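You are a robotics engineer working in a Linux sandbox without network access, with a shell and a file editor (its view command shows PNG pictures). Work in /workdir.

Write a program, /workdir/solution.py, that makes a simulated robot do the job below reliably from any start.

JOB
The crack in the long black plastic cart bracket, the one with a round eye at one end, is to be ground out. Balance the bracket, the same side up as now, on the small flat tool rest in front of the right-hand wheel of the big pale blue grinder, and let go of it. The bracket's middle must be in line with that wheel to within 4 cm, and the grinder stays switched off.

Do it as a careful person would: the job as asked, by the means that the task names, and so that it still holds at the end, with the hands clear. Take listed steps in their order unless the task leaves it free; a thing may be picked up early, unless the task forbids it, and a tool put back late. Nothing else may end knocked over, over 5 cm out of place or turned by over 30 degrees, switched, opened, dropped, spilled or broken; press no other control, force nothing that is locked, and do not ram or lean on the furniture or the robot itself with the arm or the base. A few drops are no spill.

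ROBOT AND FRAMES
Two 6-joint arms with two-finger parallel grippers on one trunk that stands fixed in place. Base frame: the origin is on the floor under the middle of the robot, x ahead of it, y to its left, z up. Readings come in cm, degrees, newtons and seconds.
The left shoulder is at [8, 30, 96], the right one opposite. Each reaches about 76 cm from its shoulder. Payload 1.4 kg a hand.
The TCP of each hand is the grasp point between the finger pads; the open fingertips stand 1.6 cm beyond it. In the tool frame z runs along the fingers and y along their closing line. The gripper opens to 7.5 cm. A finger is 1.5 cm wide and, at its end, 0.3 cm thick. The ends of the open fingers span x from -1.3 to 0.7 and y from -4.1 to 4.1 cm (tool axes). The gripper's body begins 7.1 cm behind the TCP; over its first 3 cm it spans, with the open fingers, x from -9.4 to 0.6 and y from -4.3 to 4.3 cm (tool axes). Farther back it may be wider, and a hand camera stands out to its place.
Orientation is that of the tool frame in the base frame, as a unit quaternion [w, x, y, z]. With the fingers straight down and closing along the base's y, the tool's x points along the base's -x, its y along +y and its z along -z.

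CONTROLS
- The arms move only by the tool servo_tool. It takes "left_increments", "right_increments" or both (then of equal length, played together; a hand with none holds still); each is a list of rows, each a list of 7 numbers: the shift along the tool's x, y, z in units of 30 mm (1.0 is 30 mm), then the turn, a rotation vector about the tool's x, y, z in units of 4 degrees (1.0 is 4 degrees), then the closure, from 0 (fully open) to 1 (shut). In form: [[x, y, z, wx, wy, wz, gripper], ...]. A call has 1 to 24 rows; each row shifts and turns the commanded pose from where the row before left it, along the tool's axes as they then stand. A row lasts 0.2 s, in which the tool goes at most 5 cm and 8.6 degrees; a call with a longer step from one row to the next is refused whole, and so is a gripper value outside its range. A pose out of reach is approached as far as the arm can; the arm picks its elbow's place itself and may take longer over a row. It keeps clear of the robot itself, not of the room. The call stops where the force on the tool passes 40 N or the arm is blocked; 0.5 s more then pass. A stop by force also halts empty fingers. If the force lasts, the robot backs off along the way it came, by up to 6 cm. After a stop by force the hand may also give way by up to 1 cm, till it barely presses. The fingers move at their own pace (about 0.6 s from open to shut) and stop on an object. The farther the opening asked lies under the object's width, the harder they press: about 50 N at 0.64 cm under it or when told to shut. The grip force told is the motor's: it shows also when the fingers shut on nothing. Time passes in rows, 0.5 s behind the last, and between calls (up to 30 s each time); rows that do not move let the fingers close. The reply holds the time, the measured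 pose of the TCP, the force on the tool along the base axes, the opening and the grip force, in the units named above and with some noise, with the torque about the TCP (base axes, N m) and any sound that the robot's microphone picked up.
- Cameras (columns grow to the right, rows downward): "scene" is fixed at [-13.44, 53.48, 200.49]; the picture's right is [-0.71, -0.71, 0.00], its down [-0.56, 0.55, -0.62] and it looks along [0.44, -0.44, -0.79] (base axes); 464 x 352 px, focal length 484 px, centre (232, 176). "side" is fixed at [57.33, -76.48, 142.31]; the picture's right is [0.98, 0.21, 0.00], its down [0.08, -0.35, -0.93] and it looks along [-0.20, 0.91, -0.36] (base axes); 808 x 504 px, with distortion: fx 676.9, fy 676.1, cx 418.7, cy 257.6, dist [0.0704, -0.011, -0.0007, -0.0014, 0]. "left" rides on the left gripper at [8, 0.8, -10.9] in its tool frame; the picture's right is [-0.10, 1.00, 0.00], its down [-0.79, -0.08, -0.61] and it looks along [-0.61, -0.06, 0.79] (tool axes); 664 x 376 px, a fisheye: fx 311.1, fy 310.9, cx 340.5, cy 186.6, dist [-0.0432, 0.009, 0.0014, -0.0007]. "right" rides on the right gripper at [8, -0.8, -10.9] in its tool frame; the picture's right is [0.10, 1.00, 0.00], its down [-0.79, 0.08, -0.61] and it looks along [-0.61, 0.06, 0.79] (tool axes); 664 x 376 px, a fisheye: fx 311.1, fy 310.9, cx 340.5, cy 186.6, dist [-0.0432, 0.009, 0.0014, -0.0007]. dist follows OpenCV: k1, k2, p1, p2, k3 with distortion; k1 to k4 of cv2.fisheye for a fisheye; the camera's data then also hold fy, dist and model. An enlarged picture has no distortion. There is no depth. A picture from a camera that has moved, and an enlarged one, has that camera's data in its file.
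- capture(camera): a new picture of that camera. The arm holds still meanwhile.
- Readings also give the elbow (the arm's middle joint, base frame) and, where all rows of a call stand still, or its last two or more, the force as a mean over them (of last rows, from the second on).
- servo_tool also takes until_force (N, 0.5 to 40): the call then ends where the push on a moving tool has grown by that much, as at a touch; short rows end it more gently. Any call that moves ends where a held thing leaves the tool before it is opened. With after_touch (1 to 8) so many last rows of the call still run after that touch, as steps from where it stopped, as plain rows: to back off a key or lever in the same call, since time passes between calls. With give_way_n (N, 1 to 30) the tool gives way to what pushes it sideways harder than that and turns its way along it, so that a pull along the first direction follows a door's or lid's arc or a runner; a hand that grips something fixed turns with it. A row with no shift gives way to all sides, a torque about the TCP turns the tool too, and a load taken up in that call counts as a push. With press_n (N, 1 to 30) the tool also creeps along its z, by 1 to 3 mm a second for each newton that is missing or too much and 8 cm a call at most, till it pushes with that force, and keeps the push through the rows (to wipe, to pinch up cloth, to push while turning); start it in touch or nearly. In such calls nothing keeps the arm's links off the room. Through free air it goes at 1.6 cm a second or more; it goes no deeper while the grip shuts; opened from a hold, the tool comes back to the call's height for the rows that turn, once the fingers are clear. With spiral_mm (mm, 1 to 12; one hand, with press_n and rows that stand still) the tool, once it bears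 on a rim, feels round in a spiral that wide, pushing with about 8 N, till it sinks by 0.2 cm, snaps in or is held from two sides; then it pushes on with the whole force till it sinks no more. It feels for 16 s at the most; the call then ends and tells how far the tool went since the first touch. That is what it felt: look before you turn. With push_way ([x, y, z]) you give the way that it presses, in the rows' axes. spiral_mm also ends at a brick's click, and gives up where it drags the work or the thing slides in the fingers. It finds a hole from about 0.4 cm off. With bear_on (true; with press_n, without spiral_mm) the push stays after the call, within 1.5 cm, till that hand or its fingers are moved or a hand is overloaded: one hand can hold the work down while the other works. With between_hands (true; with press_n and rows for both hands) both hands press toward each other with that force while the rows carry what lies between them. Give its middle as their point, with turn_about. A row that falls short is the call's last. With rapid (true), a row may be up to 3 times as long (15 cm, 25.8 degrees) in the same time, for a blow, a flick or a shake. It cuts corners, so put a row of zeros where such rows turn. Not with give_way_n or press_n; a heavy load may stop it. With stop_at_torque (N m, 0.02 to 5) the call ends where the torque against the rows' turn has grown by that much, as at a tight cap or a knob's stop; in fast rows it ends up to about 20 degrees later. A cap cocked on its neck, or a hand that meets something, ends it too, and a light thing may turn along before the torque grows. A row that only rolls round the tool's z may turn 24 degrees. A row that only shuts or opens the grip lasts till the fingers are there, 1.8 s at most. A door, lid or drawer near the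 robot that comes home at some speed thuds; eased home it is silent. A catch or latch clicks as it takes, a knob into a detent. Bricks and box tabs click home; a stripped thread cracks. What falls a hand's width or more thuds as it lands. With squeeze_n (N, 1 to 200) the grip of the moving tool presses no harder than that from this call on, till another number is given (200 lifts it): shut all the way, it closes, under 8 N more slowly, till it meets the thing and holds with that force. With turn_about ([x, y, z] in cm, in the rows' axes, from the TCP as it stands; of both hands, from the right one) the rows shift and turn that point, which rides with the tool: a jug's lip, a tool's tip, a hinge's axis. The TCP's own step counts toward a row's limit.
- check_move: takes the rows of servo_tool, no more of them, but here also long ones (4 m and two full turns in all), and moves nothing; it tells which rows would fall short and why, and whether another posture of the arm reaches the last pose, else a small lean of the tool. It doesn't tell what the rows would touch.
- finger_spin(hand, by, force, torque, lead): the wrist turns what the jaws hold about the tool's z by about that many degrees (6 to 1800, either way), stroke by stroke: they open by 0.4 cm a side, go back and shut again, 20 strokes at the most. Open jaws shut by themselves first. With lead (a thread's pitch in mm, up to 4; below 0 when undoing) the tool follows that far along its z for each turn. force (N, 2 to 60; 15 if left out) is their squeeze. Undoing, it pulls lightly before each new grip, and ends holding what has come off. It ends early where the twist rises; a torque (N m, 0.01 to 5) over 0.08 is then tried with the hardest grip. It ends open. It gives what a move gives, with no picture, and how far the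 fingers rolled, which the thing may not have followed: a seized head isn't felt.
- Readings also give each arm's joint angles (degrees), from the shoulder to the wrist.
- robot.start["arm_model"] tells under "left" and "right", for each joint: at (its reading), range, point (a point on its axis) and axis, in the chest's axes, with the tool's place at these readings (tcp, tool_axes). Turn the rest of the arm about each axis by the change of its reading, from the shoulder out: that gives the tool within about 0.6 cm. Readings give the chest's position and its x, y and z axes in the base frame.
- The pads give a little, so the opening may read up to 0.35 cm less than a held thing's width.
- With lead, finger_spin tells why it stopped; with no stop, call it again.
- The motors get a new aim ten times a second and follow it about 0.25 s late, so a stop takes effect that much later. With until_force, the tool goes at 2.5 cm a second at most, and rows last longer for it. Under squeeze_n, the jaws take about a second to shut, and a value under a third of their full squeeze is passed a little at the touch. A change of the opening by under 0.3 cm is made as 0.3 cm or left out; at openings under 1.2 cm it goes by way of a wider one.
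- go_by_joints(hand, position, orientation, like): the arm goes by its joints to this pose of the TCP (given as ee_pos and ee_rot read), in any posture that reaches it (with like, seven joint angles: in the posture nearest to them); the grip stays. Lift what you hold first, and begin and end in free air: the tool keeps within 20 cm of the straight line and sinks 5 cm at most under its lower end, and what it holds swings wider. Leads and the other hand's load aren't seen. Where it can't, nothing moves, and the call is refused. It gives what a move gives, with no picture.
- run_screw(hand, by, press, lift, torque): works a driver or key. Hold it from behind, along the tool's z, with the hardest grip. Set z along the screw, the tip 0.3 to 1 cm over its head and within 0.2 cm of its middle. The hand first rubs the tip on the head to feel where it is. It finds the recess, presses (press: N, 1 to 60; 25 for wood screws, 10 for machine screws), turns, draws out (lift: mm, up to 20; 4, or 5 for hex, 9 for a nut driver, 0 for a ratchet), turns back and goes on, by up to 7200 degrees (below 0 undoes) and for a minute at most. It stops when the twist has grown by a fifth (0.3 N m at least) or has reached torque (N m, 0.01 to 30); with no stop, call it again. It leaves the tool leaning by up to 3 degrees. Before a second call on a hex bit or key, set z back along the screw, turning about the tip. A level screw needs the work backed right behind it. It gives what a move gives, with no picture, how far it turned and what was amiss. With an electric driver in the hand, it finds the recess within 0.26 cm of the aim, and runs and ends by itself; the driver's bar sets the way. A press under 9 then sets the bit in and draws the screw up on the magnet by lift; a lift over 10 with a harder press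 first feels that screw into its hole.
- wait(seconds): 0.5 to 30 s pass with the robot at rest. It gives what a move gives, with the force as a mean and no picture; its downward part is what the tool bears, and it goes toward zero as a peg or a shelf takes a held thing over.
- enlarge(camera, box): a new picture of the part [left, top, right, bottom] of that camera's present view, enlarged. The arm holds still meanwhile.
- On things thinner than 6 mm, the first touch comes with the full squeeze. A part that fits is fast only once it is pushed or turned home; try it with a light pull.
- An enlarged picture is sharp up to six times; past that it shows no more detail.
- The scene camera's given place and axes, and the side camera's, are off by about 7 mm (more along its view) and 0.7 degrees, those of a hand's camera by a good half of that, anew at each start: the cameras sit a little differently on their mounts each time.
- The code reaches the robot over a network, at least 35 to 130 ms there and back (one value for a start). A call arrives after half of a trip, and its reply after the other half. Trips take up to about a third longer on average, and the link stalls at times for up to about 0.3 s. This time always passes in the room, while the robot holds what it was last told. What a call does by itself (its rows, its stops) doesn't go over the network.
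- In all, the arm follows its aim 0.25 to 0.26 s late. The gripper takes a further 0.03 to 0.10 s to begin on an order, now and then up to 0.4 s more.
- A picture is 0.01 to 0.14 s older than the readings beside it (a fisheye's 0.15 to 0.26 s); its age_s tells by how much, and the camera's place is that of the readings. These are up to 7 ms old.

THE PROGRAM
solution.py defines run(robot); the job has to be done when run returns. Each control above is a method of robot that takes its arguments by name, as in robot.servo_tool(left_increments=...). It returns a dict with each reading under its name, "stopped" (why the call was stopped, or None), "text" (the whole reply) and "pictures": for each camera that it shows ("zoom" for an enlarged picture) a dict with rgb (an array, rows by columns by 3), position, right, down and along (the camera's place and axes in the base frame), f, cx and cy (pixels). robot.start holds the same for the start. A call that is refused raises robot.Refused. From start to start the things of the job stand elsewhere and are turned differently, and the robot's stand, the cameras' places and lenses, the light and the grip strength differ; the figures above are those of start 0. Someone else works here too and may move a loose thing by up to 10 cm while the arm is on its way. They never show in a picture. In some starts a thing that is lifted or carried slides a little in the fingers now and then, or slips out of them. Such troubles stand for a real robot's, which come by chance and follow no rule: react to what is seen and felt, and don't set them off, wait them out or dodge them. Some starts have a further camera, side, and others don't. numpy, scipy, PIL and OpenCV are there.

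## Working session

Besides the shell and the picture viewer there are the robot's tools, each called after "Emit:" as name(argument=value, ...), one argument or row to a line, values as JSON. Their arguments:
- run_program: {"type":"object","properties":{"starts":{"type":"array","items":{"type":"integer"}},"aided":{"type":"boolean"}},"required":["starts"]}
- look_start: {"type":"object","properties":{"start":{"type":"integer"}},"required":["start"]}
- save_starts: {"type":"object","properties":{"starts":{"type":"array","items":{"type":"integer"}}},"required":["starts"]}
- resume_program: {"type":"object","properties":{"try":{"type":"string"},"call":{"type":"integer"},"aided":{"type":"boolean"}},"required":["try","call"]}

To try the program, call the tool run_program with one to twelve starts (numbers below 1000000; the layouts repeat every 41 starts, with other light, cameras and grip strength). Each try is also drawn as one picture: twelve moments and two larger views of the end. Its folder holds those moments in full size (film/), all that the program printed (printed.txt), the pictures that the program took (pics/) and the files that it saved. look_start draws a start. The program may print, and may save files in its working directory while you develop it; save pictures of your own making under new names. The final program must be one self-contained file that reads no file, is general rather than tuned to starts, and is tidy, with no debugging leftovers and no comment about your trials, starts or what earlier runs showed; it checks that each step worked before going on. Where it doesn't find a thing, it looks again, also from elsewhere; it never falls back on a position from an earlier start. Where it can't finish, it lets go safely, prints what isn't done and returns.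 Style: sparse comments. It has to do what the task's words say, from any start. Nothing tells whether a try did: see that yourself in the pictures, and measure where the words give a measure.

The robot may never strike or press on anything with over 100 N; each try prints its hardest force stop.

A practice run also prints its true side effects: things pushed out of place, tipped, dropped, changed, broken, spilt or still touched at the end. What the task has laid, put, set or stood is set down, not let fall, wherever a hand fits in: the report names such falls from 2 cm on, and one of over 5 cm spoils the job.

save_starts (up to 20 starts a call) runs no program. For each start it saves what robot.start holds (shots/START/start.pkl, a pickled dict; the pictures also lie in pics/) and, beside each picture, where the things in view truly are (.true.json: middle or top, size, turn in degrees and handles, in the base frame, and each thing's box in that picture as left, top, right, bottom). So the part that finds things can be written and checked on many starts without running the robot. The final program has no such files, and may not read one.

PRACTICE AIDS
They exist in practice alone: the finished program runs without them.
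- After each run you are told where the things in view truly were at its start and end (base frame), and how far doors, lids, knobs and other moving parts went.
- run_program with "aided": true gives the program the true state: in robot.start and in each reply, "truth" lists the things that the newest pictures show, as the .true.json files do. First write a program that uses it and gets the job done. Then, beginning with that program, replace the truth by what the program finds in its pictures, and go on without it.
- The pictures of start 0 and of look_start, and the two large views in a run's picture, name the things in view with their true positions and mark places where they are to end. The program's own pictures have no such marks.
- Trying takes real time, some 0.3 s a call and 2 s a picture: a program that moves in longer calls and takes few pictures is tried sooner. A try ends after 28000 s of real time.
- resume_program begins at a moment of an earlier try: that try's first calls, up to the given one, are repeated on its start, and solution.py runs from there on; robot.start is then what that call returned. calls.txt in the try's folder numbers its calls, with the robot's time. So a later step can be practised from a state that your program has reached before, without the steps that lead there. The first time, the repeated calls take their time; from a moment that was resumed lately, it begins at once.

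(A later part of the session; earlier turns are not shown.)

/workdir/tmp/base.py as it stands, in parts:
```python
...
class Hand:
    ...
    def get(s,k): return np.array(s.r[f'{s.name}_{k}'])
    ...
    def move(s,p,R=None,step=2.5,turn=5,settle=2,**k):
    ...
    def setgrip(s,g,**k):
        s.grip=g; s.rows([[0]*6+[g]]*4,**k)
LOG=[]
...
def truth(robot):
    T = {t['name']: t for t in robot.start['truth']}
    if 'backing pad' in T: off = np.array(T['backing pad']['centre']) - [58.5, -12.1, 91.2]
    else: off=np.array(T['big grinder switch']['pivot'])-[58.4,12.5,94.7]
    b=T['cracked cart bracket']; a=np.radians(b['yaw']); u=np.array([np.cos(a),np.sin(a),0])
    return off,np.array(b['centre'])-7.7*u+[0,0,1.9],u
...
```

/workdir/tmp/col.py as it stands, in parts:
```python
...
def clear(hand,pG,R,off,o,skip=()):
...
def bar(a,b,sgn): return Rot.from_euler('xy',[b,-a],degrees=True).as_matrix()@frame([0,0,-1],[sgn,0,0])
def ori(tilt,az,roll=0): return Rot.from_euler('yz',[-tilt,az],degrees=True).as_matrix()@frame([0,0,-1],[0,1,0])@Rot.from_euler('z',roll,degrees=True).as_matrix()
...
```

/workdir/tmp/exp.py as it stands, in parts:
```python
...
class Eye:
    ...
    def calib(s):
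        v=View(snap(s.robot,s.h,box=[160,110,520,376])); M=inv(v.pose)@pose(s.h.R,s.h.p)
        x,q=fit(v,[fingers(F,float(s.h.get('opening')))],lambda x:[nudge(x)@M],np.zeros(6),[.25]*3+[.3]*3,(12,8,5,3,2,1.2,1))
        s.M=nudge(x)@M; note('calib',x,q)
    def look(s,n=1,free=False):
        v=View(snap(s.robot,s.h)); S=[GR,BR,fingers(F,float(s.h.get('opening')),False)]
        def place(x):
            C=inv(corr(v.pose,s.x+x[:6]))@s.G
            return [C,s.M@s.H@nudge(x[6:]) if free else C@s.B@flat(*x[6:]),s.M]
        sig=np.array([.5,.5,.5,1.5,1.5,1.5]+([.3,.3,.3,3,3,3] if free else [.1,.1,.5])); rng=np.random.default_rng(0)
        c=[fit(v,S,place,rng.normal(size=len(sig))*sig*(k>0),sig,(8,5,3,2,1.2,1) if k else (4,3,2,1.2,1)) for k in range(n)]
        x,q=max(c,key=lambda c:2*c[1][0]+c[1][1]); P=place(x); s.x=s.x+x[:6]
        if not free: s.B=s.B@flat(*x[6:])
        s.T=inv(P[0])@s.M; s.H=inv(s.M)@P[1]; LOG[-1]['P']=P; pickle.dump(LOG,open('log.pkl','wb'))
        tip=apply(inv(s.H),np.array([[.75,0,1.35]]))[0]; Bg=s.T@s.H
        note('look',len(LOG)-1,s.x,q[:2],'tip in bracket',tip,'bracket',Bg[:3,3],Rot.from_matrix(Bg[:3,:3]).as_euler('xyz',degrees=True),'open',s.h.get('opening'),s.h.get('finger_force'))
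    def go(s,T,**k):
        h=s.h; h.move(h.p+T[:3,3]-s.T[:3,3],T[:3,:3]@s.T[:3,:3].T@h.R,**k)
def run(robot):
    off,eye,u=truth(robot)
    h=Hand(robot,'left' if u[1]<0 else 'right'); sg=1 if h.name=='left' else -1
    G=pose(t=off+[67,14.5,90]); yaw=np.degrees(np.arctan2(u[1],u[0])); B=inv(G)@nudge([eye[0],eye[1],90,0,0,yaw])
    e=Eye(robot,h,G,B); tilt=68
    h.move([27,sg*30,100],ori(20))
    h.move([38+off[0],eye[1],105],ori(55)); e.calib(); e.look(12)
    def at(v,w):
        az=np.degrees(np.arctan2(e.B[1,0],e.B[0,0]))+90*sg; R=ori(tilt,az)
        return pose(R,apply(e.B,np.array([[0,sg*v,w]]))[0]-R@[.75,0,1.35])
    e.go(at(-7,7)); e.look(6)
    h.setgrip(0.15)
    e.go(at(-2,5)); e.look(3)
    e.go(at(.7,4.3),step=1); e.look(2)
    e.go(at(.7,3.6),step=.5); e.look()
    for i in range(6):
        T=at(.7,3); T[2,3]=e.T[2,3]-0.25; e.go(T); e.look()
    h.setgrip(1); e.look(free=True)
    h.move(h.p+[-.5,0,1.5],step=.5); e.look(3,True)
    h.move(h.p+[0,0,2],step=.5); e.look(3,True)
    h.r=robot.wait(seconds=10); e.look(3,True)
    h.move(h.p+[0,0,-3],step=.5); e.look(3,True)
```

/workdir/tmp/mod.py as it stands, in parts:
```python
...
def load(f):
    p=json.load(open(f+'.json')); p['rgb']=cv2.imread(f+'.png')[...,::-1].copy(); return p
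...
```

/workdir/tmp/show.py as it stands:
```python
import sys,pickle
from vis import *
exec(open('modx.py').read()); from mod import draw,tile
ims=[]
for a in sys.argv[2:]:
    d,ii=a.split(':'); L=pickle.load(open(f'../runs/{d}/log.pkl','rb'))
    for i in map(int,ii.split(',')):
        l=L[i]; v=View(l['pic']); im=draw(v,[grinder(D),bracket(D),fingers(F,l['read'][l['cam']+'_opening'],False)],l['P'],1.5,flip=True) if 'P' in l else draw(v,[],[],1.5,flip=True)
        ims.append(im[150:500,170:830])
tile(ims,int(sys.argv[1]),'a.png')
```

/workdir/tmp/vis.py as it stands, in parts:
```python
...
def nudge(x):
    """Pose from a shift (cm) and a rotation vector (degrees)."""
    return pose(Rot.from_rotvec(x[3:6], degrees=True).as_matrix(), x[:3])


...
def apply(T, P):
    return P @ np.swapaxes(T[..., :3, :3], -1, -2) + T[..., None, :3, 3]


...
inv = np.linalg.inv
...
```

```bash
cd /workdir/tmp; cat > s1.py <<'E'
from col import *
def pose(eye,R,v=.7,w=1.2): 
    f=R[:,2].copy(); f[2]=0; f/=np.linalg.norm(f)
    return np.array(eye)+v*f+w*Z-R@[.75,0,1.35]
for hand,eye,offs in (('left',[-13,1.3,0],[(5,-5),(-5,5)]),('left',[-12,10.7,0],[(5,0),(-5,5)]),('left',[-12.9,-15.4,13.3],[(5,-5),(0,0),(-5,5)]),
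   ('right',[-12.5,-16.4,0],[(5,0),(-5,-5)]),('right',[-12.5,-11,0],[(5,0)]),('right',[-12.5,-5,0],[(5,0),(0,5)]),('right',[-12.9,-29.6,13.3],[(5,0),(-5,-5)])):
  for off in offs:
    print(hand,eye,off,'tilt 30..70')
    for az in (50,60,70,80):
        r=[]
        for t in (30,40,50,60,70):
            R=ori(t,az*(1 if hand=='right' else -1)); r.append(clear(hand,pose(eye,R),R,off,6.2))
        print('%3d'%az,' '.join('%4.1f %-11s'%x[:2] if x[0]>-9 else ' .'.ljust(16) for x in r))
E
python3 s1.py
```

```text
left [-13, 1.3, 0] (5, -5) tilt 30..70
 50  .               -0.5 plate/motor  0.7 fin/motor    1.5 tip/plate    1.5 tip/plate  
 60  .               -0.5 plate/motor  0.5 fin/motor    0.9 cam/pipe     0.5 cam/pipe   
 70  .               -1.8 wm/motor    -1.0 wm/motor     0.2 wm/motor    -0.2 cam/bench  
 80  .                .               -2.5 wm/motor    -1.0 cam/bench   -1.0 cam/bench  
left [-13, 1.3, 0] (-5, 5) tilt 30..70
 50 -1.7 plate/motor -0.5 plate/motor  0.7 fin/motor    1.5 tip/plate    1.5 tip/plate  
 60 -2.4 wm/motor    -1.0 wm/motor     0.3 wm/motor     0.9 cam/pipe     0.5 cam/pipe   
 70 -3.3 wm/motor    -2.6 wm/motor    -1.5 wm/motor     0.2 wm/motor    -0.2 cam/bench  
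 80 -4.3 wm/motor    -3.8 wm/motor    -2.3 wm/motor    -1.0 cam/bench   -1.0 cam/bench  
left [-12, 10.7, 0] (5, 0) tilt 30..70
 50 -1.1 plate/motor -2.1 wm/lshield  -2.6 wm/lshield  -1.0 wm/lshield   0.9 plate/lrest
 60  .               -1.9 wm/lshield  -2.7 wm/lshield  -2.4 wm/lguard   -1.2 wm/lguard  
 70  .               -1.7 wm/cone     -2.7 wm/lguard   -2.5 wm/lguard   -2.4 wm/lguard  
 80  .                .                .                .                .              
left [-12, 10.7, 0] (-5, 5) tilt 30..70
 50 -1.1 plate/motor -1.9 wm/lshield  -2.7 wm/lshield  -1.1 wm/lshield   0.9 plate/lrest
 60 -2.2 plate/motor -1.9 wm/lshield  -2.3 wm/lguard   -2.5 wm/lguard   -1.7 wm/lguard  
 70 -2.5 wm/cone     -1.8 wm/lguard   -2.7 wm/lguard   -2.8 wm/lguard   -1.4 wm/lguard  
 80 -3.3 wm/cone     -2.9 wm/cone     -2.6 wm/lguard   -2.8 arm/lshield  .              
left [-12.9, -15.4, 13.3] (5, -5) tilt 30..70
 50  .                .                .                2.2 tip/rrest    2.2 tip/rrest  
 60  .                .                .                .                2.3 fin/motor  
 70  .                .                .                .                1.3 fin/motor  
 80  .                .                .                .                .              
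left [-12.9, -15.4, 13.3] (0, 0) tilt 30..70
 50  .                .                2.2 tip/rrest    2.2 tip/rrest    2.2 tip/rrest  
 60  .                .                2.0 fin/motor    2.1 fin/motor    2.3 fin/motor  
 70  .                .                .                1.2 fin/motor    1.3 fin/motor  
 80  .                .                .                0.2 fin/motor    0.1 fin/motor  
left [-12.9, -15.4, 13.3] (-5, 5) tilt 30..70
 50  .                2.2 tip/rrest    2.2 tip/rrest    2.2 tip/rrest    2.2 tip/rrest  
 60  .                2.0 fin/motor    2.0 fin/motor    2.1 fin/motor    2.3 fin/motor  
 70  .                1.2 fin/motor    1.2 fin/motor    1.2 fin/motor    1.3 fin/motor  
 80  .                .                0.3 fin/motor    0.2 fin/motor    0.1 fin/motor  
right [-12.5, -16.4, 0] (5, 0) tilt 30..70
 50  .               -0.6 plate/rguard -0.1 plate/rguard -0.3 fin/rguard  -0.4 fin/rguard 
 60  .                .               -0.2 plate/rguard -0.7 plate/rguard -1.1 fin/rguard 
 70  .                .               -1.5 wm/rwheel   -0.8 plate/rguard -0.8 fin/rguard 
 80  .                .                .               -1.1 cam/pad     -1.4 plate/rguard
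right [-12.5, -16.4, 0] (-5, -5) tilt 30..70
 50 -0.1 plate/rguard -0.6 plate/rguard -0.1 plate/rguard -0.3 fin/rguard  -0.4 fin/rguard 
 60 -0.7 plate/rguard -0.8 wm/rguard   -0.2 plate/rguard -0.7 plate/rguard -1.1 fin/rguard 
 70 -0.3 wm/rguard   -2.0 wm/rguard   -1.7 wm/rwheel   -0.8 plate/rguard -0.8 fin/rguard 
 80 -1.2 wm/cone     -2.6 wm/rguard   -2.4 wm/rguard   -1.1 cam/pad     -1.4 plate/rguard
right [-12.5, -11, 0] (5, 0) tilt 30..70
 50  .                .                0.9 mot/rrest    0.9 mot/rrest    0.9 plate/rrest
 60  .                .               -0.0 mot/rrest   -0.0 mot/rrest    0.5 cam/pipe   
 70  .                .               -0.0 mot/rrest   -0.2 cam/bench   -0.7 cam/bench  
 80  .                .                .               -1.9 wm/rwheel   -1.8 wm/rwheel  
right [-12.5, -5, 0] (5, 0) tilt 30..70
 50  .                .                .                1.2 tip/ped      1.3 tip/ped    
 60  .                .                .                0.6 cam/pipe     0.5 cam/pipe   
 70  .                .                .               -0.2 cam/bench   -0.7 cam/bench  
 80  .                .                .                .               -1.0 cam/bench  
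right [-12.5, -5, 0] (0, 5) tilt 30..70
 50  .                .                0.3 fin/motor    1.2 tip/ped      1.3 tip/ped    
 60  .                .                0.1 fin/motor    0.6 cam/pipe     0.5 cam/pipe   
 70  .                .                .               -0.2 cam/bench   -0.7 cam/bench  
 80  .                .                .               -1.0 cam/bench   -1.0 cam/bench  
right [-12.9, -29.6, 13.3] (5, 0) tilt 30..70
 50  .                .                2.2 tip/rrest    2.2 tip/rrest    2.2 tip/rrest  
 60  .                .                .                2.3 tip/rrest    2.3 tip/rrest  
 70  .                .                .                2.6 tip/rrest    2.6 tip/rrest  
 80  .                .                .                .                .              
right [-12.9, -29.6, 13.3] (-5, -5) tilt 30..70
 50  2.2 fin/rguard   2.2 tip/rrest    2.2 tip/rrest    2.2 tip/rrest    2.2 tip/rrest  
 60  1.2 fin/rguard   2.3 tip/rrest    2.3 tip/rrest    2.3 tip/rrest    2.3 tip/rrest  
 70  .                2.3 fin/rguard   2.6 tip/rrest    2.6 tip/rrest    2.6 tip/rrest  
 80  .                .                3.1 tip/rrest    3.1 tip/rrest    3.1 tip/rrest  
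```

```bash
cd /workdir/tmp; cat > s2.py <<'E'
from col import *
import sys
def tcp(c,a,b,sgn,w=.7):
    # c: point on bar's bottom centre line under the low tip corner
    R=bar(a,b,sgn); R0=bar(0,b,sgn); low=min(([.75,0,1.35],[-.66,0,1.4]),key=lambda t:(R0@t)[2])
    Ra=R@R0.T; p=np.array([0,0,w])-R0@low
    return np.array(c)+Ra@(p-[0,0,1.4])+[0,0,1.4+(1.48*np.sin(np.radians(a))+1.4*np.cos(np.radians(a))-1.4)],R
A=range(0,41,8)
for c,offs in (([-12.5,-6.4,0],[(5,-5),(-5,5)]),([-12.5,0,0],[(5,-5),(-5,5)]),([-12.5,6,0],[(5,0),(-5,5)]),([-12.9,-19,13.3],[(5,-5),(5,0),(0,-5),(0,0),(-5,5)])):
  for off in offs:
   for sgn in (1,-1):
    print(c,off,sgn,list(A))
    for b in (-20,-30,-45,-60):
        r=[clear('left',*tcp(c,a,b,sgn),off,4.4) for a in A]
        if max(x[0] for x in r)>-.3: print('%3d'%b,' '.join('%4.1f %-11s'%x[:2] if x[0]>-9 else ' .'.ljust(16) for x in r))
E
python3 s2.py
```

```text
[-12.5, -6.4, 0] (5, -5) 1 [0, 8, 16, 24, 32, 40]
-20  .                .                .                1.3 tip/bench    1.1 tip/bench    0.9 tip/bench  
-30  .                .                .                1.3 tip/bench    1.1 tip/bench    0.9 tip/bench  
-45  .                .               -0.3 wm/motor     0.6 fin/switch   0.9 fin/switch   0.9 tip/bench  
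[-12.5, -6.4, 0] (5, -5) -1 [0, 8, 16, 24, 32, 40]
-20  .                .               -1.5 wm/motor     0.5 fin/switch   0.6 tip/switch   0.6 tip/switch 
-30  .                .               -2.3 wm/motor    -0.2 fin/switch   0.2 fin/switch   0.3 tip/switch 
[-12.5, -6.4, 0] (-5, 5) 1 [0, 8, 16, 24, 32, 40]
-20 -4.3 wm/motor    -2.4 wm/motor     0.3 wm/motor     1.3 tip/bench    1.1 tip/bench    0.9 tip/bench  
-30 -5.4 wm/motor    -2.6 wm/motor     0.0 wm/motor     1.3 tip/bench    1.1 tip/bench    0.9 tip/bench  
-45 -6.0 wm/motor    -3.7 wm/motor    -1.2 wm/motor     0.6 fin/switch   0.9 fin/switch   0.9 tip/bench  
[-12.5, -6.4, 0] (-5, 5) -1 [0, 8, 16, 24, 32, 40]
-20 -6.0 wm/motor    -4.0 wm/motor    -1.9 wm/motor     0.3 wm/motor     0.6 tip/switch   0.6 tip/switch 
-30 -5.2 wm/motor    -3.7 wm/motor    -2.3 wm/motor    -0.5 wm/motor     0.2 fin/switch   0.3 tip/switch 
[-12.5, 0, 0] (5, -5) 1 [0, 8, 16, 24, 32, 40]
-20  .                .               -0.1 tip/switch  -0.3 tip/switch   0.0 tip/switch  -0.1 tip/switch 
-30  .                .               -0.4 tip/switch  -0.2 tip/switch   0.1 tip/switch  -0.1 tip/switch 
-45  .               -3.3 wm/motor    -1.0 wm/motor     0.1 tip/switch   0.1 tip/switch   0.1 tip/switch 
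[-12.5, 0, 0] (5, -5) -1 [0, 8, 16, 24, 32, 40]
-20  .                .               -1.8 wm/motor     0.1 tip/switch   0.1 tip/switch  -0.1 tip/switch 
-30  .               -2.6 wm/motor    -1.5 wm/motor    -0.1 wm/motor     0.0 tip/switch  -0.1 tip/switch 
[-12.5, 0, 0] (-5, 5) 1 [0, 8, 16, 24, 32, 40]
-20 -5.5 wm/motor    -2.9 wm/motor    -0.2 wm/motor    -0.3 tip/switch   0.0 tip/switch  -0.1 tip/switch 
-30 -5.8 wm/motor    -3.2 wm/motor    -0.6 wm/motor    -0.2 tip/switch   0.1 tip/switch  -0.1 tip/switch 
-45 -4.5 wm/motor    -3.6 wm/motor    -1.6 wm/motor     0.1 tip/switch   0.1 tip/switch   0.1 tip/switch 
[-12.5, 0, 0] (-5, 5) -1 [0, 8, 16, 24, 32, 40]
-20 -3.9 wm/motor    -3.4 wm/motor    -1.9 wm/motor     0.1 tip/switch   0.1 tip/switch  -0.1 tip/switch 
-30 -3.5 wm/cone     -1.7 wm/cone     -0.7 wm/motor    -0.2 wm/motor     0.0 tip/switch  -0.1 tip/switch 
[-12.5, 6, 0] (5, 0) 1 [0, 8, 16, 24, 32, 40]
-20  .                .               -0.4 wm/motor     1.1 cam/lrest    1.1 tip/bench    0.9 tip/bench  
-30  .                .               -0.7 wm/motor     1.3 tip/bench    1.1 tip/bench    0.9 tip/bench  
-45  .                .               -0.5 wm/lshield  -0.5 wm/lshield  -0.5 wm/lshield   0.9 tip/bench  
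[-12.5, 6, 0] (5, 0) -1 [0, 8, 16, 24, 32, 40]
-20  .               -1.5 wm/cone     -0.2 wm/lshield  -0.6 wm/lshield  -0.7 wm/lshield   0.9 wm/lshield 
-30  .               -1.9 wm/lguard   -2.0 wm/lguard   -1.9 wm/lguard   -1.2 wm/lguard    0.1 wm/lguard  
[-12.5, 6, 0] (-5, 5) 1 [0, 8, 16, 24, 32, 40]
-20 -5.1 wm/motor    -3.1 wm/motor    -0.5 wm/motor     1.1 cam/lrest    1.1 tip/bench    0.9 tip/bench  
-30 -3.4 wm/cone     -2.5 wm/motor    -0.7 wm/motor     1.3 tip/bench    1.1 tip/bench    0.9 tip/bench  
-45 -3.6 wm/cone     -1.5 wm/cone     -0.4 wm/lshield  -0.5 wm/lshield  -0.5 wm/lshield   0.9 tip/bench  
[-12.5, 6, 0] (-5, 5) -1 [0, 8, 16, 24, 32, 40]
-20 -3.6 wm/cone     -1.6 wm/cone     -0.4 wm/lshield  -0.9 wm/lshield  -0.8 wm/lshield   1.0 tip/bench  
-30 -2.9 arm/lshield -2.8 wm/lguard   -2.8 wm/lguard   -2.8 wm/lguard   -1.6 wm/lguard   -0.2 wm/lguard  
[-12.9, -19, 13.3] (5, -5) 1 [0, 8, 16, 24, 32, 40]
-45  .                .                .                .                .                0.9 tip/rrest  
-60  .                .                .                .                1.1 tip/rrest    0.9 tip/rrest  
[-12.9, -19, 13.3] (5, -5) -1 [0, 8, 16, 24, 32, 40]
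-30  .                .                .                .                .                1.0 tip/rrest  
-45  .                .                .                .                .                0.6 fin/motor  
[-12.9, -19, 13.3] (5, 0) 1 [0, 8, 16, 24, 32, 40]
-45  .                .                .                .                .                0.9 tip/rrest  
-60  .                .                .                1.1 tip/rwheel   1.1 tip/rrest    0.9 tip/rrest  
[-12.9, -19, 13.3] (5, 0) -1 [0, 8, 16, 24, 32, 40]
-20  .                .                .                .                .                0.9 tip/rwheel 
-30  .                .                .                .                0.9 tip/rwheel   1.0 tip/rrest  
-45  .                .                .                .                0.3 plate/motor  0.6 fin/motor  
[-12.9, -19, 13.3] (0, -5) 1 [0, 8, 16, 24, 32, 40]
-30  .                .                .                .                .                0.9 tip/rrest  
-45  .                .                .                .                1.1 tip/rwheel   0.9 tip/rrest  
-60  .                .                1.0 tip/rwheel   1.1 tip/rwheel   1.1 tip/rrest    0.9 tip/rrest  
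[-12.9, -19, 13.3] (0, -5) -1 [0, 8, 16, 24, 32, 40]
-45  .                .                .                .                .                0.6 fin/motor  
[-12.9, -19, 13.3] (0, 0) 1 [0, 8, 16, 24, 32, 40]
-20  .                .                .                .                .                0.9 tip/rwheel 
-30  .                .                .                .                0.8 tip/rwheel   0.9 tip/rrest  
-45  .                .                .                0.9 tip/rwheel   1.1 tip/rwheel   0.9 tip/rrest  
-60  .                .                1.0 tip/rwheel   1.1 tip/rwheel   1.1 tip/rrest    0.9 tip/rrest  
[-12.9, -19, 13.3] (0, 0) -1 [0, 8, 16, 24, 32, 40]
-20  .                .                .                .                .                0.9 tip/rwheel 
-30  .                .                .                .                0.9 tip/rwheel   1.0 tip/rrest  
-45  .                .                .                .                0.3 plate/motor  0.6 fin/motor  
[-12.9, -19, 13.3] (-5, 5) 1 [0, 8, 16, 24, 32, 40]
-20  .                .                .                0.6 tip/rwheel   0.7 tip/rwheel   0.9 tip/rwheel 
-30  .                .                0.6 tip/rwheel   0.7 tip/rwheel   0.8 tip/rwheel   0.9 tip/rrest  
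-45  .                0.7 tip/rwheel   0.8 tip/rwheel   0.9 tip/rwheel   1.1 tip/rwheel   0.9 tip/rrest  
-60  0.6 plate/motor  0.9 tip/rwheel   1.0 tip/rwheel   1.1 tip/rwheel   1.1 tip/rrest    0.9 tip/rrest  
[-12.9, -19, 13.3] (-5, 5) -1 [0, 8, 16, 24, 32, 40]
-20  .                .                .                .                0.7 tip/rwheel   0.9 tip/rwheel 
-30  .                0.6 tip/rwheel   0.6 tip/rwheel   0.7 tip/rwheel   0.9 tip/rwheel   1.0 tip/rrest  
-45  0.1 plate/motor  0.2 plate/motor  0.1 plate/motor  0.1 plate/motor  0.3 plate/motor  0.6 fin/motor  
```

```bash
cd /workdir/tmp; python3 - <<'E'
s=open('exp.py').read()
head=s[:s.index('def run(robot)')]
head=head.replace("s.h.get('finger_force'))\n","s.h.get('finger_force'),[(t['centre'],t['yaw'],t['tilt'],t['foot_top_z']) for t in LOG[-1]['truth'] if 'bracket' in t['name']])\n")
open('eye.py','w').write(head)
open('e2.py','w').write('''
def run(robot):
    off,eye,u=truth(robot)
    h=Hand(robot,'left' if u[1]<0 else 'right'); sg=1 if h.name=='left' else -1
    G=pose(t=off+[67,14.5,90]); yaw=np.degrees(np.arctan2(u[1],u[0])); B=inv(G)@nudge([eye[0],eye[1],90,0,0,yaw])
    e=Eye(robot,h,G,B); tilt=68
    h.move([27,sg*30,100],ori(20))
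    h.move([38+off[0],eye[1],105],ori(55)); e.calib(); e.look(12)
    def at(v,w):
        az=np.degrees(np.arctan2(e.B[1,0],e.B[0,0]))+90*sg; R=ori(tilt,az)
        return pose(R,apply(e.B,np.array([[0,sg*v,w]]))[0]-R@[.75,0,1.35])
    e.go(at(-7,7)); e.look(6)
    h.setgrip(0.15)
    e.go(at(-2,5)); e.look(3)
    e.go(at(.1,4.3),step=1); e.look(2)
    e.go(at(.1,3.6),step=.5); e.look()
    for i in range(5):
        T=at(.15,3); T[2,3]=e.T[2,3]-0.35; e.go(T); e.look()
    h.setgrip(1,squeeze_n=15); h.setgrip(1); e.look(free=True)
    h.setgrip(1,squeeze_n=200); e.look(free=True)
    h.move(h.p+[-.5,0,2.5],step=.5); e.look(3,True)
    h.move(h.p+[0,0,2],step=.5); e.look(3,True)
    h.r=robot.wait(seconds=30); e.look(3,True)
    h.move(h.p+[0,0,-3],step=.5); e.look(3,True)
''')
E
cat base.py vis.py modx.py eye.py e2.py > ../solution.py
```

```text
(no output)
```

Emit:
run_program(
  starts=[8,4],
  aided=true,
)

```text
start 8: the program ran to its end; ended at 64 s after 36 calls; force stops 0; side effects: bracket is still touched; picture: runs/010_start8/film.png
truly, at the start (base frame, cm): cracked cart bracket middle [54.2, 16.1, 91.9], turned -94.0 degrees; drill bit middle [54.8, -28.1, 90.2], turned 6.0 degrees; drill bit middle [55.0, -28.7, 90.2], turned 6.0 degrees; drill bit middle [55.1, -29.4, 90.2], turned 6.0 degrees; drill bit middle [55.2, -30.0, 90.2], turned 6.0 degrees; drill bit middle [55.3, -30.7, 90.2], turned 6.0 degrees; drill bit middle [55.4, -31.4, 90.2], turned 6.0 degrees; drill bit middle [55.6, -32.0, 90.2], turned 6.0 degrees; plastic offcut middle [61.0, -31.9, 90.2], turned -122.0 degrees; thread die middle [59.4, -43.5, 90.4], turned -90.0 degrees; backing pad middle [58.5, -12.1, 91.2], turned -90.0 degrees; hex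 nut middle [66.1, -30.2, 90.9], turned 17.0 degrees; shallow tin middle [67.0, -29.4, 91.5], turned -90.0 degrees; tap wrench middle [63.7, -43.8, 91.9], turned -60.0 degrees; big grinder switch middle [57.3, 12.5, 94.2], turned to -25.0 degrees (shut -25.0, open 25.0); brass cap middle [72.4, -23.9, 90.4], turned -90.0 degrees
truly, at the end (base frame, cm): cracked cart bracket middle [53.2, 16.0, 92.0], turned -94.0 degrees; big grinder switch middle [57.3, 12.5, 94.2], turned to -25.0 degrees (shut -25.0, open 25.0); drill bit middle [54.8, -28.1, 90.2], turned 6.0 degrees; drill bit middle [55.0, -28.7, 90.2], turned 6.0 degrees; drill bit middle [55.1, -29.4, 90.2], turned 6.0 degrees; drill bit middle [55.2, -30.0, 90.2], turned 6.0 degrees; drill bit middle [55.3, -30.7, 90.2], turned 6.0 degrees; drill bit middle [55.4, -31.4, 90.2], turned 6.0 degrees; drill bit middle [55.6, -32.0, 90.2], turned 6.0 degrees; plastic offcut middle [61.0, -31.9, 90.2], turned -122.0 degrees; fine grinding wheel middle [67.0, 37.0, 106.2], turned to 0.0 degrees (shut 0.0, open 360.0); thread die middle [59.4, -43.5, 90.4], turned -90.0 degrees; big grinder left eye shield middle [56.3, 37.0, 114.5], turned to -48.0 degrees (shut -48.0, open 160.0); backing pad middle [58.5, -12.1, 91.2], turned -90.0 degrees; hex nut middle [66.1, -30.2, 90.9], turned 17.0 degrees; shallow tin middle [67.0, -29.4, 91.5], turned -90.0 degrees
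truly, parts that move: big grinder switch turns from -25 (shut) to 25 (open) degrees: -25 at the start, -25 to -25 on the way, -25 at the end; big grinder left eye shield turns from -48 (shut) to 160 (open) degrees: -48 at the start, -48 to -48 on the way, -48 at the end; fine grinding wheel turns from 0 (shut) to 360 (open) degrees: 0 at the start, 0 to 0 on the way, 0 at the end

start 4: the program ran to its end; ended at 67 s after 36 calls; force stops 0; side effects: bracket is still touched; picture: runs/010_start4/film.png
truly, at the start (base frame, cm): cracked cart bracket middle [58.8, 12.6, 91.9], turned 92.0 degrees; drill bit middle [59.8, -28.1, 90.2], turned 6.0 degrees; drill bit middle [60.0, -28.7, 90.2], turned 6.0 degrees; drill bit middle [60.1, -29.4, 90.2], turned 6.0 degrees; drill bit middle [60.2, -30.0, 90.2], turned 6.0 degrees; drill bit middle [60.3, -30.7, 90.2], turned 6.0 degrees; drill bit middle [60.4, -31.4, 90.2], turned 6.0 degrees; drill bit middle [60.6, -32.0, 90.2], turned 6.0 degrees; plastic offcut middle [66.0, -31.9, 90.2], turned -122.0 degrees; thread die middle [64.4, -43.5, 90.4], turned -90.0 degrees; big grinder switch middle [62.3, 12.5, 94.2], turned to -25.0 degrees (shut -25.0, open 25.0); backing pad middle [63.5, -12.1, 91.2], turned -90.0 degrees; hex nut middle [71.1, -30.2, 90.9], turned 17.0 degrees; tap wrench middle [68.7, -43.8, 91.9], turned -60.0 degrees; shallow tin middle [72.0, -29.4, 91.5], turned -90.0 degrees; big grinder left eye shield middle [61.3, 37.0, 114.5], turned to -48.0 degrees (shut -48.0, open 160.0)
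truly, at the end (base frame, cm): cracked cart bracket middle [58.2, 12.2, 92.2], turned 92.0 degrees; big grinder switch middle [62.3, 12.5, 94.2], turned to -25.0 degrees (shut -25.0, open 25.0); backing pad middle [63.5, -12.1, 91.2], turned -90.0 degrees; coarse grinding wheel middle [72.0, -8.0, 106.2], turned to 0.0 degrees (shut 0.0, open 360.0); gusset plate middle [75.5, -14.0, 90.1], turned -50.0 degrees; big grinder right eye shield middle [71.1, -8.0, 119.9], turned to 160.0 degrees (shut -48.0, open 160.0); solder spool middle [80.2, -18.7, 91.5], turned -55.0 degrees; drill bit middle [59.8, -28.1, 90.2], turned 6.0 degrees; big grinder cord middle [88.0, 18.9, 92.1]; drill bit middle [60.0, -28.7, 90.2], turned 6.0 degrees; drill bit middle [60.1, -29.4, 90.2], turned 6.0 degrees; big grinder left eye shield middle [61.3, 37.0, 114.5], turned to -48.0 degrees (shut -48.0, open 160.0); brass cap middle [77.4, -23.9, 90.4], turned -90.0 degrees; drill bit middle [60.2, -30.0, 90.2], turned 6.0 degrees; drill bit middle [60.3, -30.7, 90.2], turned 6.0 degrees; drill bit middle [60.4, -31.4, 90.2], turned 6.0 degrees
truly, parts that move: big grinder switch turns from -25 (shut) to 25 (open) degrees: -25 at the start, -25 to -25 on the way, -25 at the end; big grinder left eye shield turns from -48 (shut) to 160 (open) degrees: -48 at the start, -48 to -48 on the way, -48 at the end; fine grinding wheel turns from 0 (shut) to 360 (open) degrees: 0 at the start, 0 to 0 on the way, 0 at the end; small grinding wheel turns from 0 (shut) to 360 (open) degrees: 0 at the start, 0 to 0 on the way, 0 at the end; small grinder switch turns from -25 (shut) to 25 (open) degrees: -25 at the start, -25 to -25 on the way, -25 at the end; coarse grinding wheel turns from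 0 (shut) to 360 (open) degrees: 0 at the start, 0 to 0 on the way, 0 at the end; big grinder right eye shield turns from -48 (shut) to 160 (open) degrees: 160 at the start, 160 to 160 on the way, 160 at the end
```

```bash
cd /workdir/tmp; for s in 8 4; do grep '^look' ../runs/010_start$s/notes.txt | sed -n '4,$p' | sed -E 's/\[[^]]*\] //' | cut -c1-260; done; python3 show.py 3 010_start8:10,12,15 010_start4:10,12,15
```

```text
look 4 [0.6  0.66] tip in bracket [0.11 0.09 4.34] bracket [-12.07   9.3   -0.  ] [  0.     0.   -94.39] open 6.4 0.1 [([54.2, 16.1, 91.9], -94.0, 0, [90.0, 93.8])]
look 5 [0.59 0.64] tip in bracket [0.1  0.59 4.45] bracket [-12.14   9.27  -0.  ] [  0.     0.   -94.58] open 6.4 0.2 [([54.2, 16.1, 91.9], -94.0, 0, [90.0, 93.8])]
look 6 [0.59 0.71] tip in bracket [-0.14  0.15  3.79] bracket [-11.97   9.32  -0.  ] [  0.     0.   -94.36] open 6.4 0.0 [([54.2, 16.1, 91.9], -94.0, 0, [90.0, 93.8])]
look 7 [0.6 0.7] tip in bracket [-0.13  0.08  3.56] bracket [-11.91   9.28  -0.  ] [  0.    0.  -94.4] open 6.4 0.1 [([54.2, 16.1, 91.9], -94.0, 0, [90.0, 93.8])]
look 8 [0.61 0.72] tip in bracket [-0.13 -0.01  2.98] bracket [-11.88   9.22   0.  ] [  0.     0.   -94.37] open 6.4 0.1 [([54.2, 16.1, 91.9], -94.0, 0, [90.0, 93.8])]
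look 9 [0.64 0.72] tip in bracket [-0.11  0.06  2.8 ] bracket [-11.81   9.12  -0.  ] [  0.     0.   -94.34] open 6.4 0.1 [([54.2, 16.1, 91.9], -94.0, 0, [90.0, 93.8])]
look 10 [0.65 0.72] tip in bracket [0.08 0.34 2.8 ] bracket [-11.74   9.05   0.  ] [  0.     0.   -94.29] open 6.4 0.0 [([54.2, 16.1, 91.9], -94.0, 0, [90.0, 93.8])]
look 11 [0.66 0.7 ] tip in bracket [-0.03  0.38  2.8 ] bracket [-11.82   8.91  -0.07] [ -0.04  -0.21 -94.25] open 4.76 9.6 [([54.3, 15.9, 91.9], -94.0, 0, [90.0, 93.8])]
look 12 [0.65 0.71] tip in bracket [-0.03  0.42  2.81] bracket [-11.85   8.9   -0.08] [  0.08  -0.27 -94.09] open 4.69 57.2 [([54.3, 15.9, 91.9], -94.0, 0, [90.0, 93.8])]
look 13 [0.67 0.64] tip in bracket [-0.07  0.86  2.73] bracket [-13.23   8.83   0.04] [  1.45  -0.5  -92.33] open 4.69 57.0 [([53.1, 16.1, 92.0], -94.0, 4, [89.9, 94.1])]
look 14 [0.65 0.68] tip in bracket [-0.04  1.03  2.81] bracket [-14.36   9.25   1.05] [ -2.09  -0.17 -92.03] open 4.69 56.5 [([52.6, 16.1, 93.1], -94.0, 5, [90.9, 95.3])]
look 15 [0.68 0.69] tip in bracket [-0.03  0.59  2.88] bracket [-13.99   9.2    1.32] [ -5.65   0.2  -93.55] open 4.69 57.0 [([52.7, 16.1, 93.4], -94.0, 5, [91.2, 95.6])]
look 16 [0.66 0.69] tip in bracket [-0.03  0.52  2.86] bracket [-13.47   9.06  -0.02] [ -4.48  -0.08 -93.68] open 4.69 57.0 [([53.2, 16.0, 92.0], -94.0, 3, [89.9, 94.1])]
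look 4 [0.6  0.69] tip in bracket [ 0.04 -0.08  4.35] bracket [-12.93  -9.65   0.  ] [ 0.    0.   91.77] open 6.41 0.1 [([58.8, 12.6, 91.9], 92.0, 0, [90.0, 93.8])]
look 5 [0.59 0.68] tip in bracket [ 0.08 -0.26  4.02] bracket [-13.05  -9.7    0.  ] [-0.    0.   92.05] open 6.41 0.1 [([58.8, 12.6, 91.9], 92.0, 0, [90.0, 93.8])]
look 6 [0.59 0.72] tip in bracket [-0.05 -0.08  3.31] bracket [-12.97  -9.72   0.  ] [ 0.   0.  92.2] open 6.41 0.0 [([58.8, 12.6, 91.9], 92.0, 0, [90.0, 93.8])]
look 7 [0.61 0.72] tip in bracket [ 0.   -0.14  3.19] bracket [-12.93  -9.72   0.  ] [-0.   0.  92.3] open 6.41 0.1 [([58.8, 12.6, 91.9], 92.0, 0, [90.0, 93.8])]
look 8 [0.62 0.72] tip in bracket [ 0.02 -0.16  3.1 ] bracket [-12.9  -9.7   0. ] [ 0.    0.   92.33] open 6.41 0.0 [([58.8, 12.6, 91.9], 92.0, 0, [90.0, 93.8])]
look 9 [0.58 0.73] tip in bracket [ 0.   -0.12  2.75] bracket [-12.9  -9.7  -0. ] [ 0.    0.   92.38] open 6.41 0.0 [([58.8, 12.6, 91.9], 92.0, 0, [90.0, 93.8])]
look 10 [0.6  0.74] tip in bracket [ 0.12 -0.28  2.71] bracket [-12.92  -9.71   0.  ] [-0.    0.   92.24] open 6.41 0.1 [([58.8, 12.6, 91.9], 92.0, 0, [90.0, 93.8])]
look 11 [0.63 0.75] tip in bracket [ 0.02 -0.38  2.75] bracket [-12.43  -9.32   0.03] [-1.44 -0.03 91.84] open 4.76 14.3 [([58.8, 12.7, 91.9], 92.0, 0, [90.0, 93.8])]
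look 12 [0.63 0.76] tip in bracket [ 0.01 -0.39  2.75] bracket [-12.4   -9.3    0.03] [-1.54 -0.06 91.83] open 4.7 49.2 [([58.8, 12.7, 91.9], 92.0, 0, [90.0, 93.8])]
look 13 [0.62 0.64] tip in bracket [ 0.01 -0.46  2.8 ] bracket [-13.55  -9.85   0.09] [ 3.15  0.49 93.48] open 4.7 49.6 [([58.4, 12.5, 92.0], 91.0, 2, [90.0, 94.1])]
look 14 [0.64 0.68] tip in bracket [-0.05 -0.5   2.83] bracket [-14.15 -10.4    0.7 ] [ 5.29  2.68 98.32] open 4.7 49.6 [([57.9, 12.0, 92.4], 91.0, 4, [89.9, 94.8])]
look 15 [0.65 0.61] tip in bracket [-0.05 -0.5   2.83] bracket [-14.22 -10.49   0.87] [ 5.6   3.25 98.06] open 4.7 49.6 [([57.8, 11.9, 92.5], 92.0, 5, [89.9, 95.0])]
look 16 [0.61 0.65] tip in bracket [-0.05 -0.47  2.82] bracket [-13.83 -10.14   0.43] [ 3.77  1.88 97.18] open 4.7 49.8 [([58.2, 12.2, 92.2], 92.0, 2, [90.0, 94.4])]
```

View /workdir/tmp/a.png

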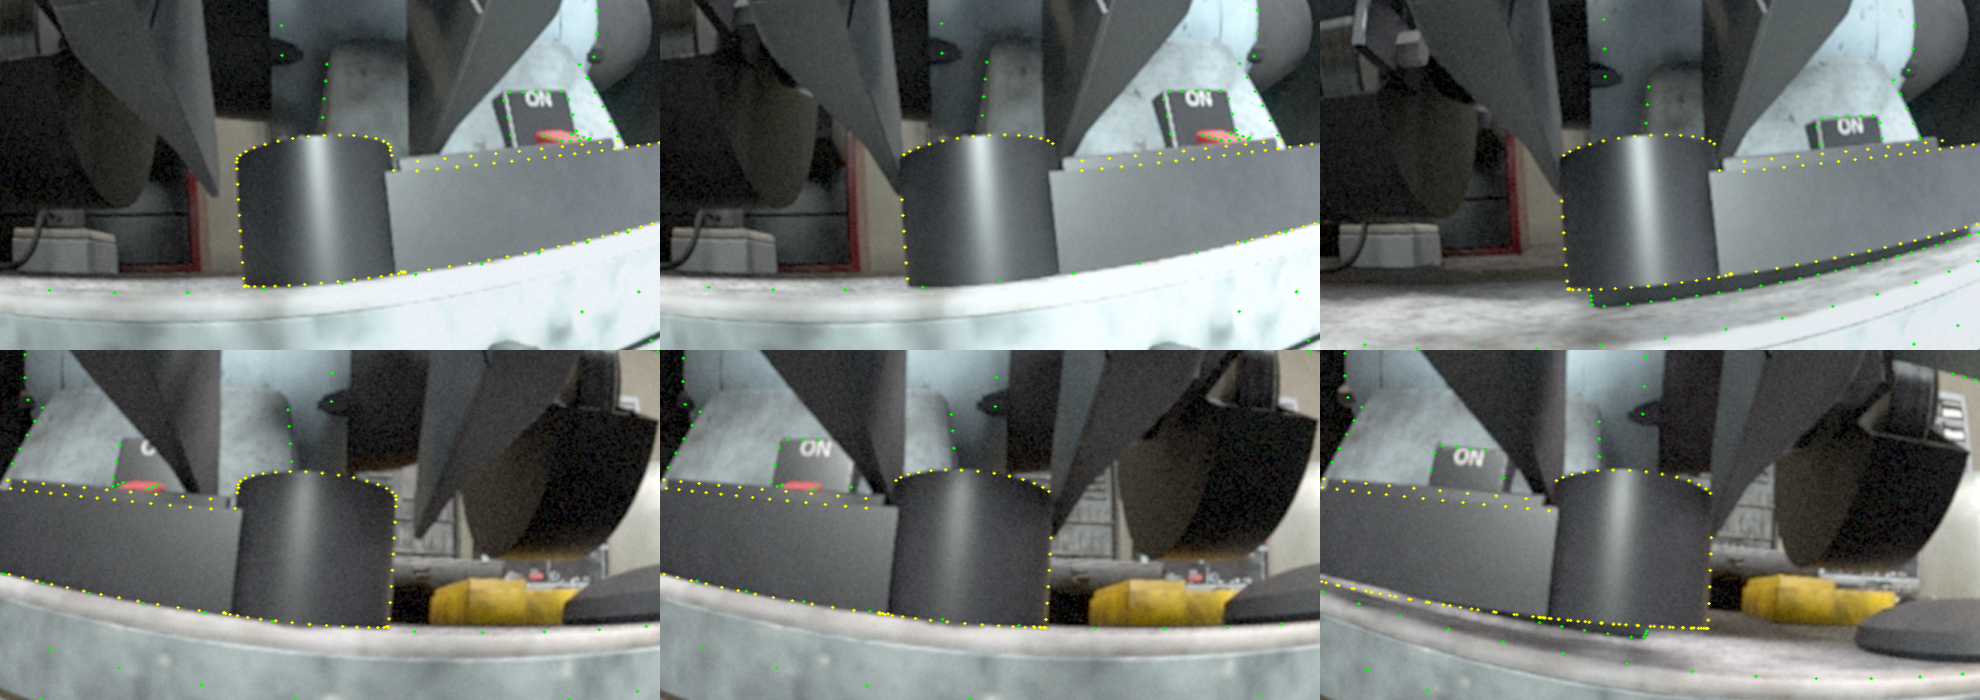

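```bash
cd /workdir/tmp; cat > s3.py <<'E'
from col import *
import json,glob,collections
for hand,eye,offs in (('left',[-12,10.7,0],[(5,0),(-5,5)]),('left',[-12,20,0],[(0,0)]),('left',[-13,-10,0],[(5,-5),(-5,-5)]),('left',[-13.5,2.5,15],[(5,-5),(-5,5)]),('left',[-12.9,-15.4,15],[(5,-5),(-5,-5)]),
   ('right',[-11.9,-16.4,0],[(5,0),(-5,-5)]),('right',[-12.5,-4.7,0],[(5,0),(0,5),(-5,5)]),('right',[-12.5,5,0],[(5,0),(0,5),(-5,5)]),('right',[-13.5,-11,15],[(5,0),(-5,5)]),('right',[-12.9,-29.6,15],[(5,0),(-5,-5)])):
  for off in offs:
        r=[]
        for t in (64,68,72,76):
            R=ori(t,0); r.append(clear(hand,np.array(eye)+[.25,0,3.8]-R@[.75,0,1.35],R,off,6.4))
        print(hand,eye,off,' '.join('%4.1f %-11s'%x[:2] if x[0]>-9 else ' .'.ljust(16) for x in r),r[2][2])
c=collections.Counter()
for f in glob.glob('../shots/*/pics/*.true.json'):
    for t in json.load(open(f))['things']:
        if 'shield' in t['name']: c[t['name'],t['now']]+=1
print(c)
E
python3 s3.py
```

```text
left [-12, 10.7, 0] (5, 0)  2.6 fin/lrest    2.7 fin/lrest    2.7 fin/lrest    2.9 fin/lrest   [  7.   20.3 117.7 -29.9  96.7   2.2]
left [-12, 10.7, 0] (-5, 5)  2.6 fin/lrest    2.7 fin/lrest    2.7 fin/lrest    2.9 fin/lrest   [ -0.4   0.3 142.5 -34.8  89.6  -0.1]
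left [-12, 20, 0] (0, 0)  0.5 fin/lrest    0.6 fin/lrest    0.9 fin/lrest    1.3 fin/lrest   [ -7.6  11.  130.4 -33.2  82.8  -2.4]
left [-13, -10, 0] (5, -5)  3.3 fin/rrest    3.4 fin/rrest    3.6 fin/rrest    3.9 fin/rrest   [ 38.9  38.3  87.8 -13.5 126.7  14. ]
left [-13, -10, 0] (-5, -5)  3.3 fin/rrest    3.4 fin/rrest    3.6 fin/rrest    3.9 fin/rrest   [ 47.7  24.  109.9 -18.1 134.7  18.8]
left [-13.5, 2.5, 15] (5, -5)  4.7 tip/motor    4.8 tip/motor    4.9 tip/motor    5.0 tip/motor   [ 25.8  15.8  87.2   6.8 114.4   8.5]
left [-13.5, 2.5, 15] (-5, 5)  4.7 tip/motor    4.8 tip/motor    4.9 tip/motor    5.0 tip/motor   [ 16.3 -12.8 116.9   4.6 105.5   5.2]
left [-12.9, -15.4, 15] (5, -5)  .                .                2.3 tip/rguard   2.4 tip/rguard  [ 43.5  48.3  35.4  30.5 130.9  16.3]
left [-12.9, -15.4, 15] (-5, -5)  2.0 tip/rguard   2.1 tip/rguard   2.3 tip/rguard   2.4 tip/rguard  [ 52.2  26.7  70.   21.2 138.7  21.7]
right [-11.9, -16.4, 0] (5, 0)  0.5 fin/rrest    0.6 fin/rrest    0.8 fin/rrest    1.3 fin/rrest   [ 35.9  37.2  90.1 -15.4 123.9  12.6]
right [-11.9, -16.4, 0] (-5, -5)  0.5 fin/rrest    0.6 fin/rrest    0.8 fin/rrest    1.3 fin/rrest   [ 38.7  16.1 122.1 -25.7 126.5  13.9]
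right [-12.5, -4.7, 0] (5, 0)  0.7 tip/switch   0.8 tip/switch   0.9 tip/switch   1.0 tip/switch  [ 46.1  54.8  57.8   2.5 133.3  17.8]
right [-12.5, -4.7, 0] (0, 5)  0.7 tip/switch   0.8 tip/switch   0.9 tip/switch   1.0 tip/switch  [ 53.4  57.2  52.3   9.1 139.8  22.6]
right [-12.5, -4.7, 0] (-5, 5)  0.7 tip/switch   0.8 tip/switch   0.9 tip/switch   1.0 tip/switch  [ 57.8  49.1  66.5   5.7 143.6  26.1]
right [-12.5, 5, 0] (5, 0)  .                .                .                .               [ 52.2  82.5   5.   28.  138.   20.2]
right [-12.5, 5, 0] (0, 5)  .                .                .                .               [ 58.5  82.6   5.   30.2 143.1  23.9]
right [-12.5, 5, 0] (-5, 5)  .                .                .                .               [ 62.5  81.5   5.   35.8 146.9  28.6]
right [-13.5, -11, 15] (5, 0)  .                4.8 tip/motor    4.9 tip/motor    5.0 tip/motor   [ 42.   39.4  51.   23.1 129.5  15.5]
right [-13.5, -11, 15] (-5, 5)  4.7 tip/motor    4.8 tip/motor    4.9 tip/motor    5.0 tip/motor   [ 54.7  31.7  62.   25.6 140.9  23.6]
right [-12.9, -29.6, 15] (5, 0)  2.0 tip/rguard   2.1 tip/rguard   2.3 tip/rguard   2.4 tip/rguard  [ 21.5  14.2  89.4   5.7 110.4   6.9]
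right [-12.9, -29.6, 15] (-5, -5)  2.0 tip/rguard   2.1 tip/rguard   2.3 tip/rguard   2.4 tip/rguard  [ 19.6 -10.2 114.7   4.5 108.6   6.3]
Counter({('big grinder left eye shield', -48.0): 32})
```

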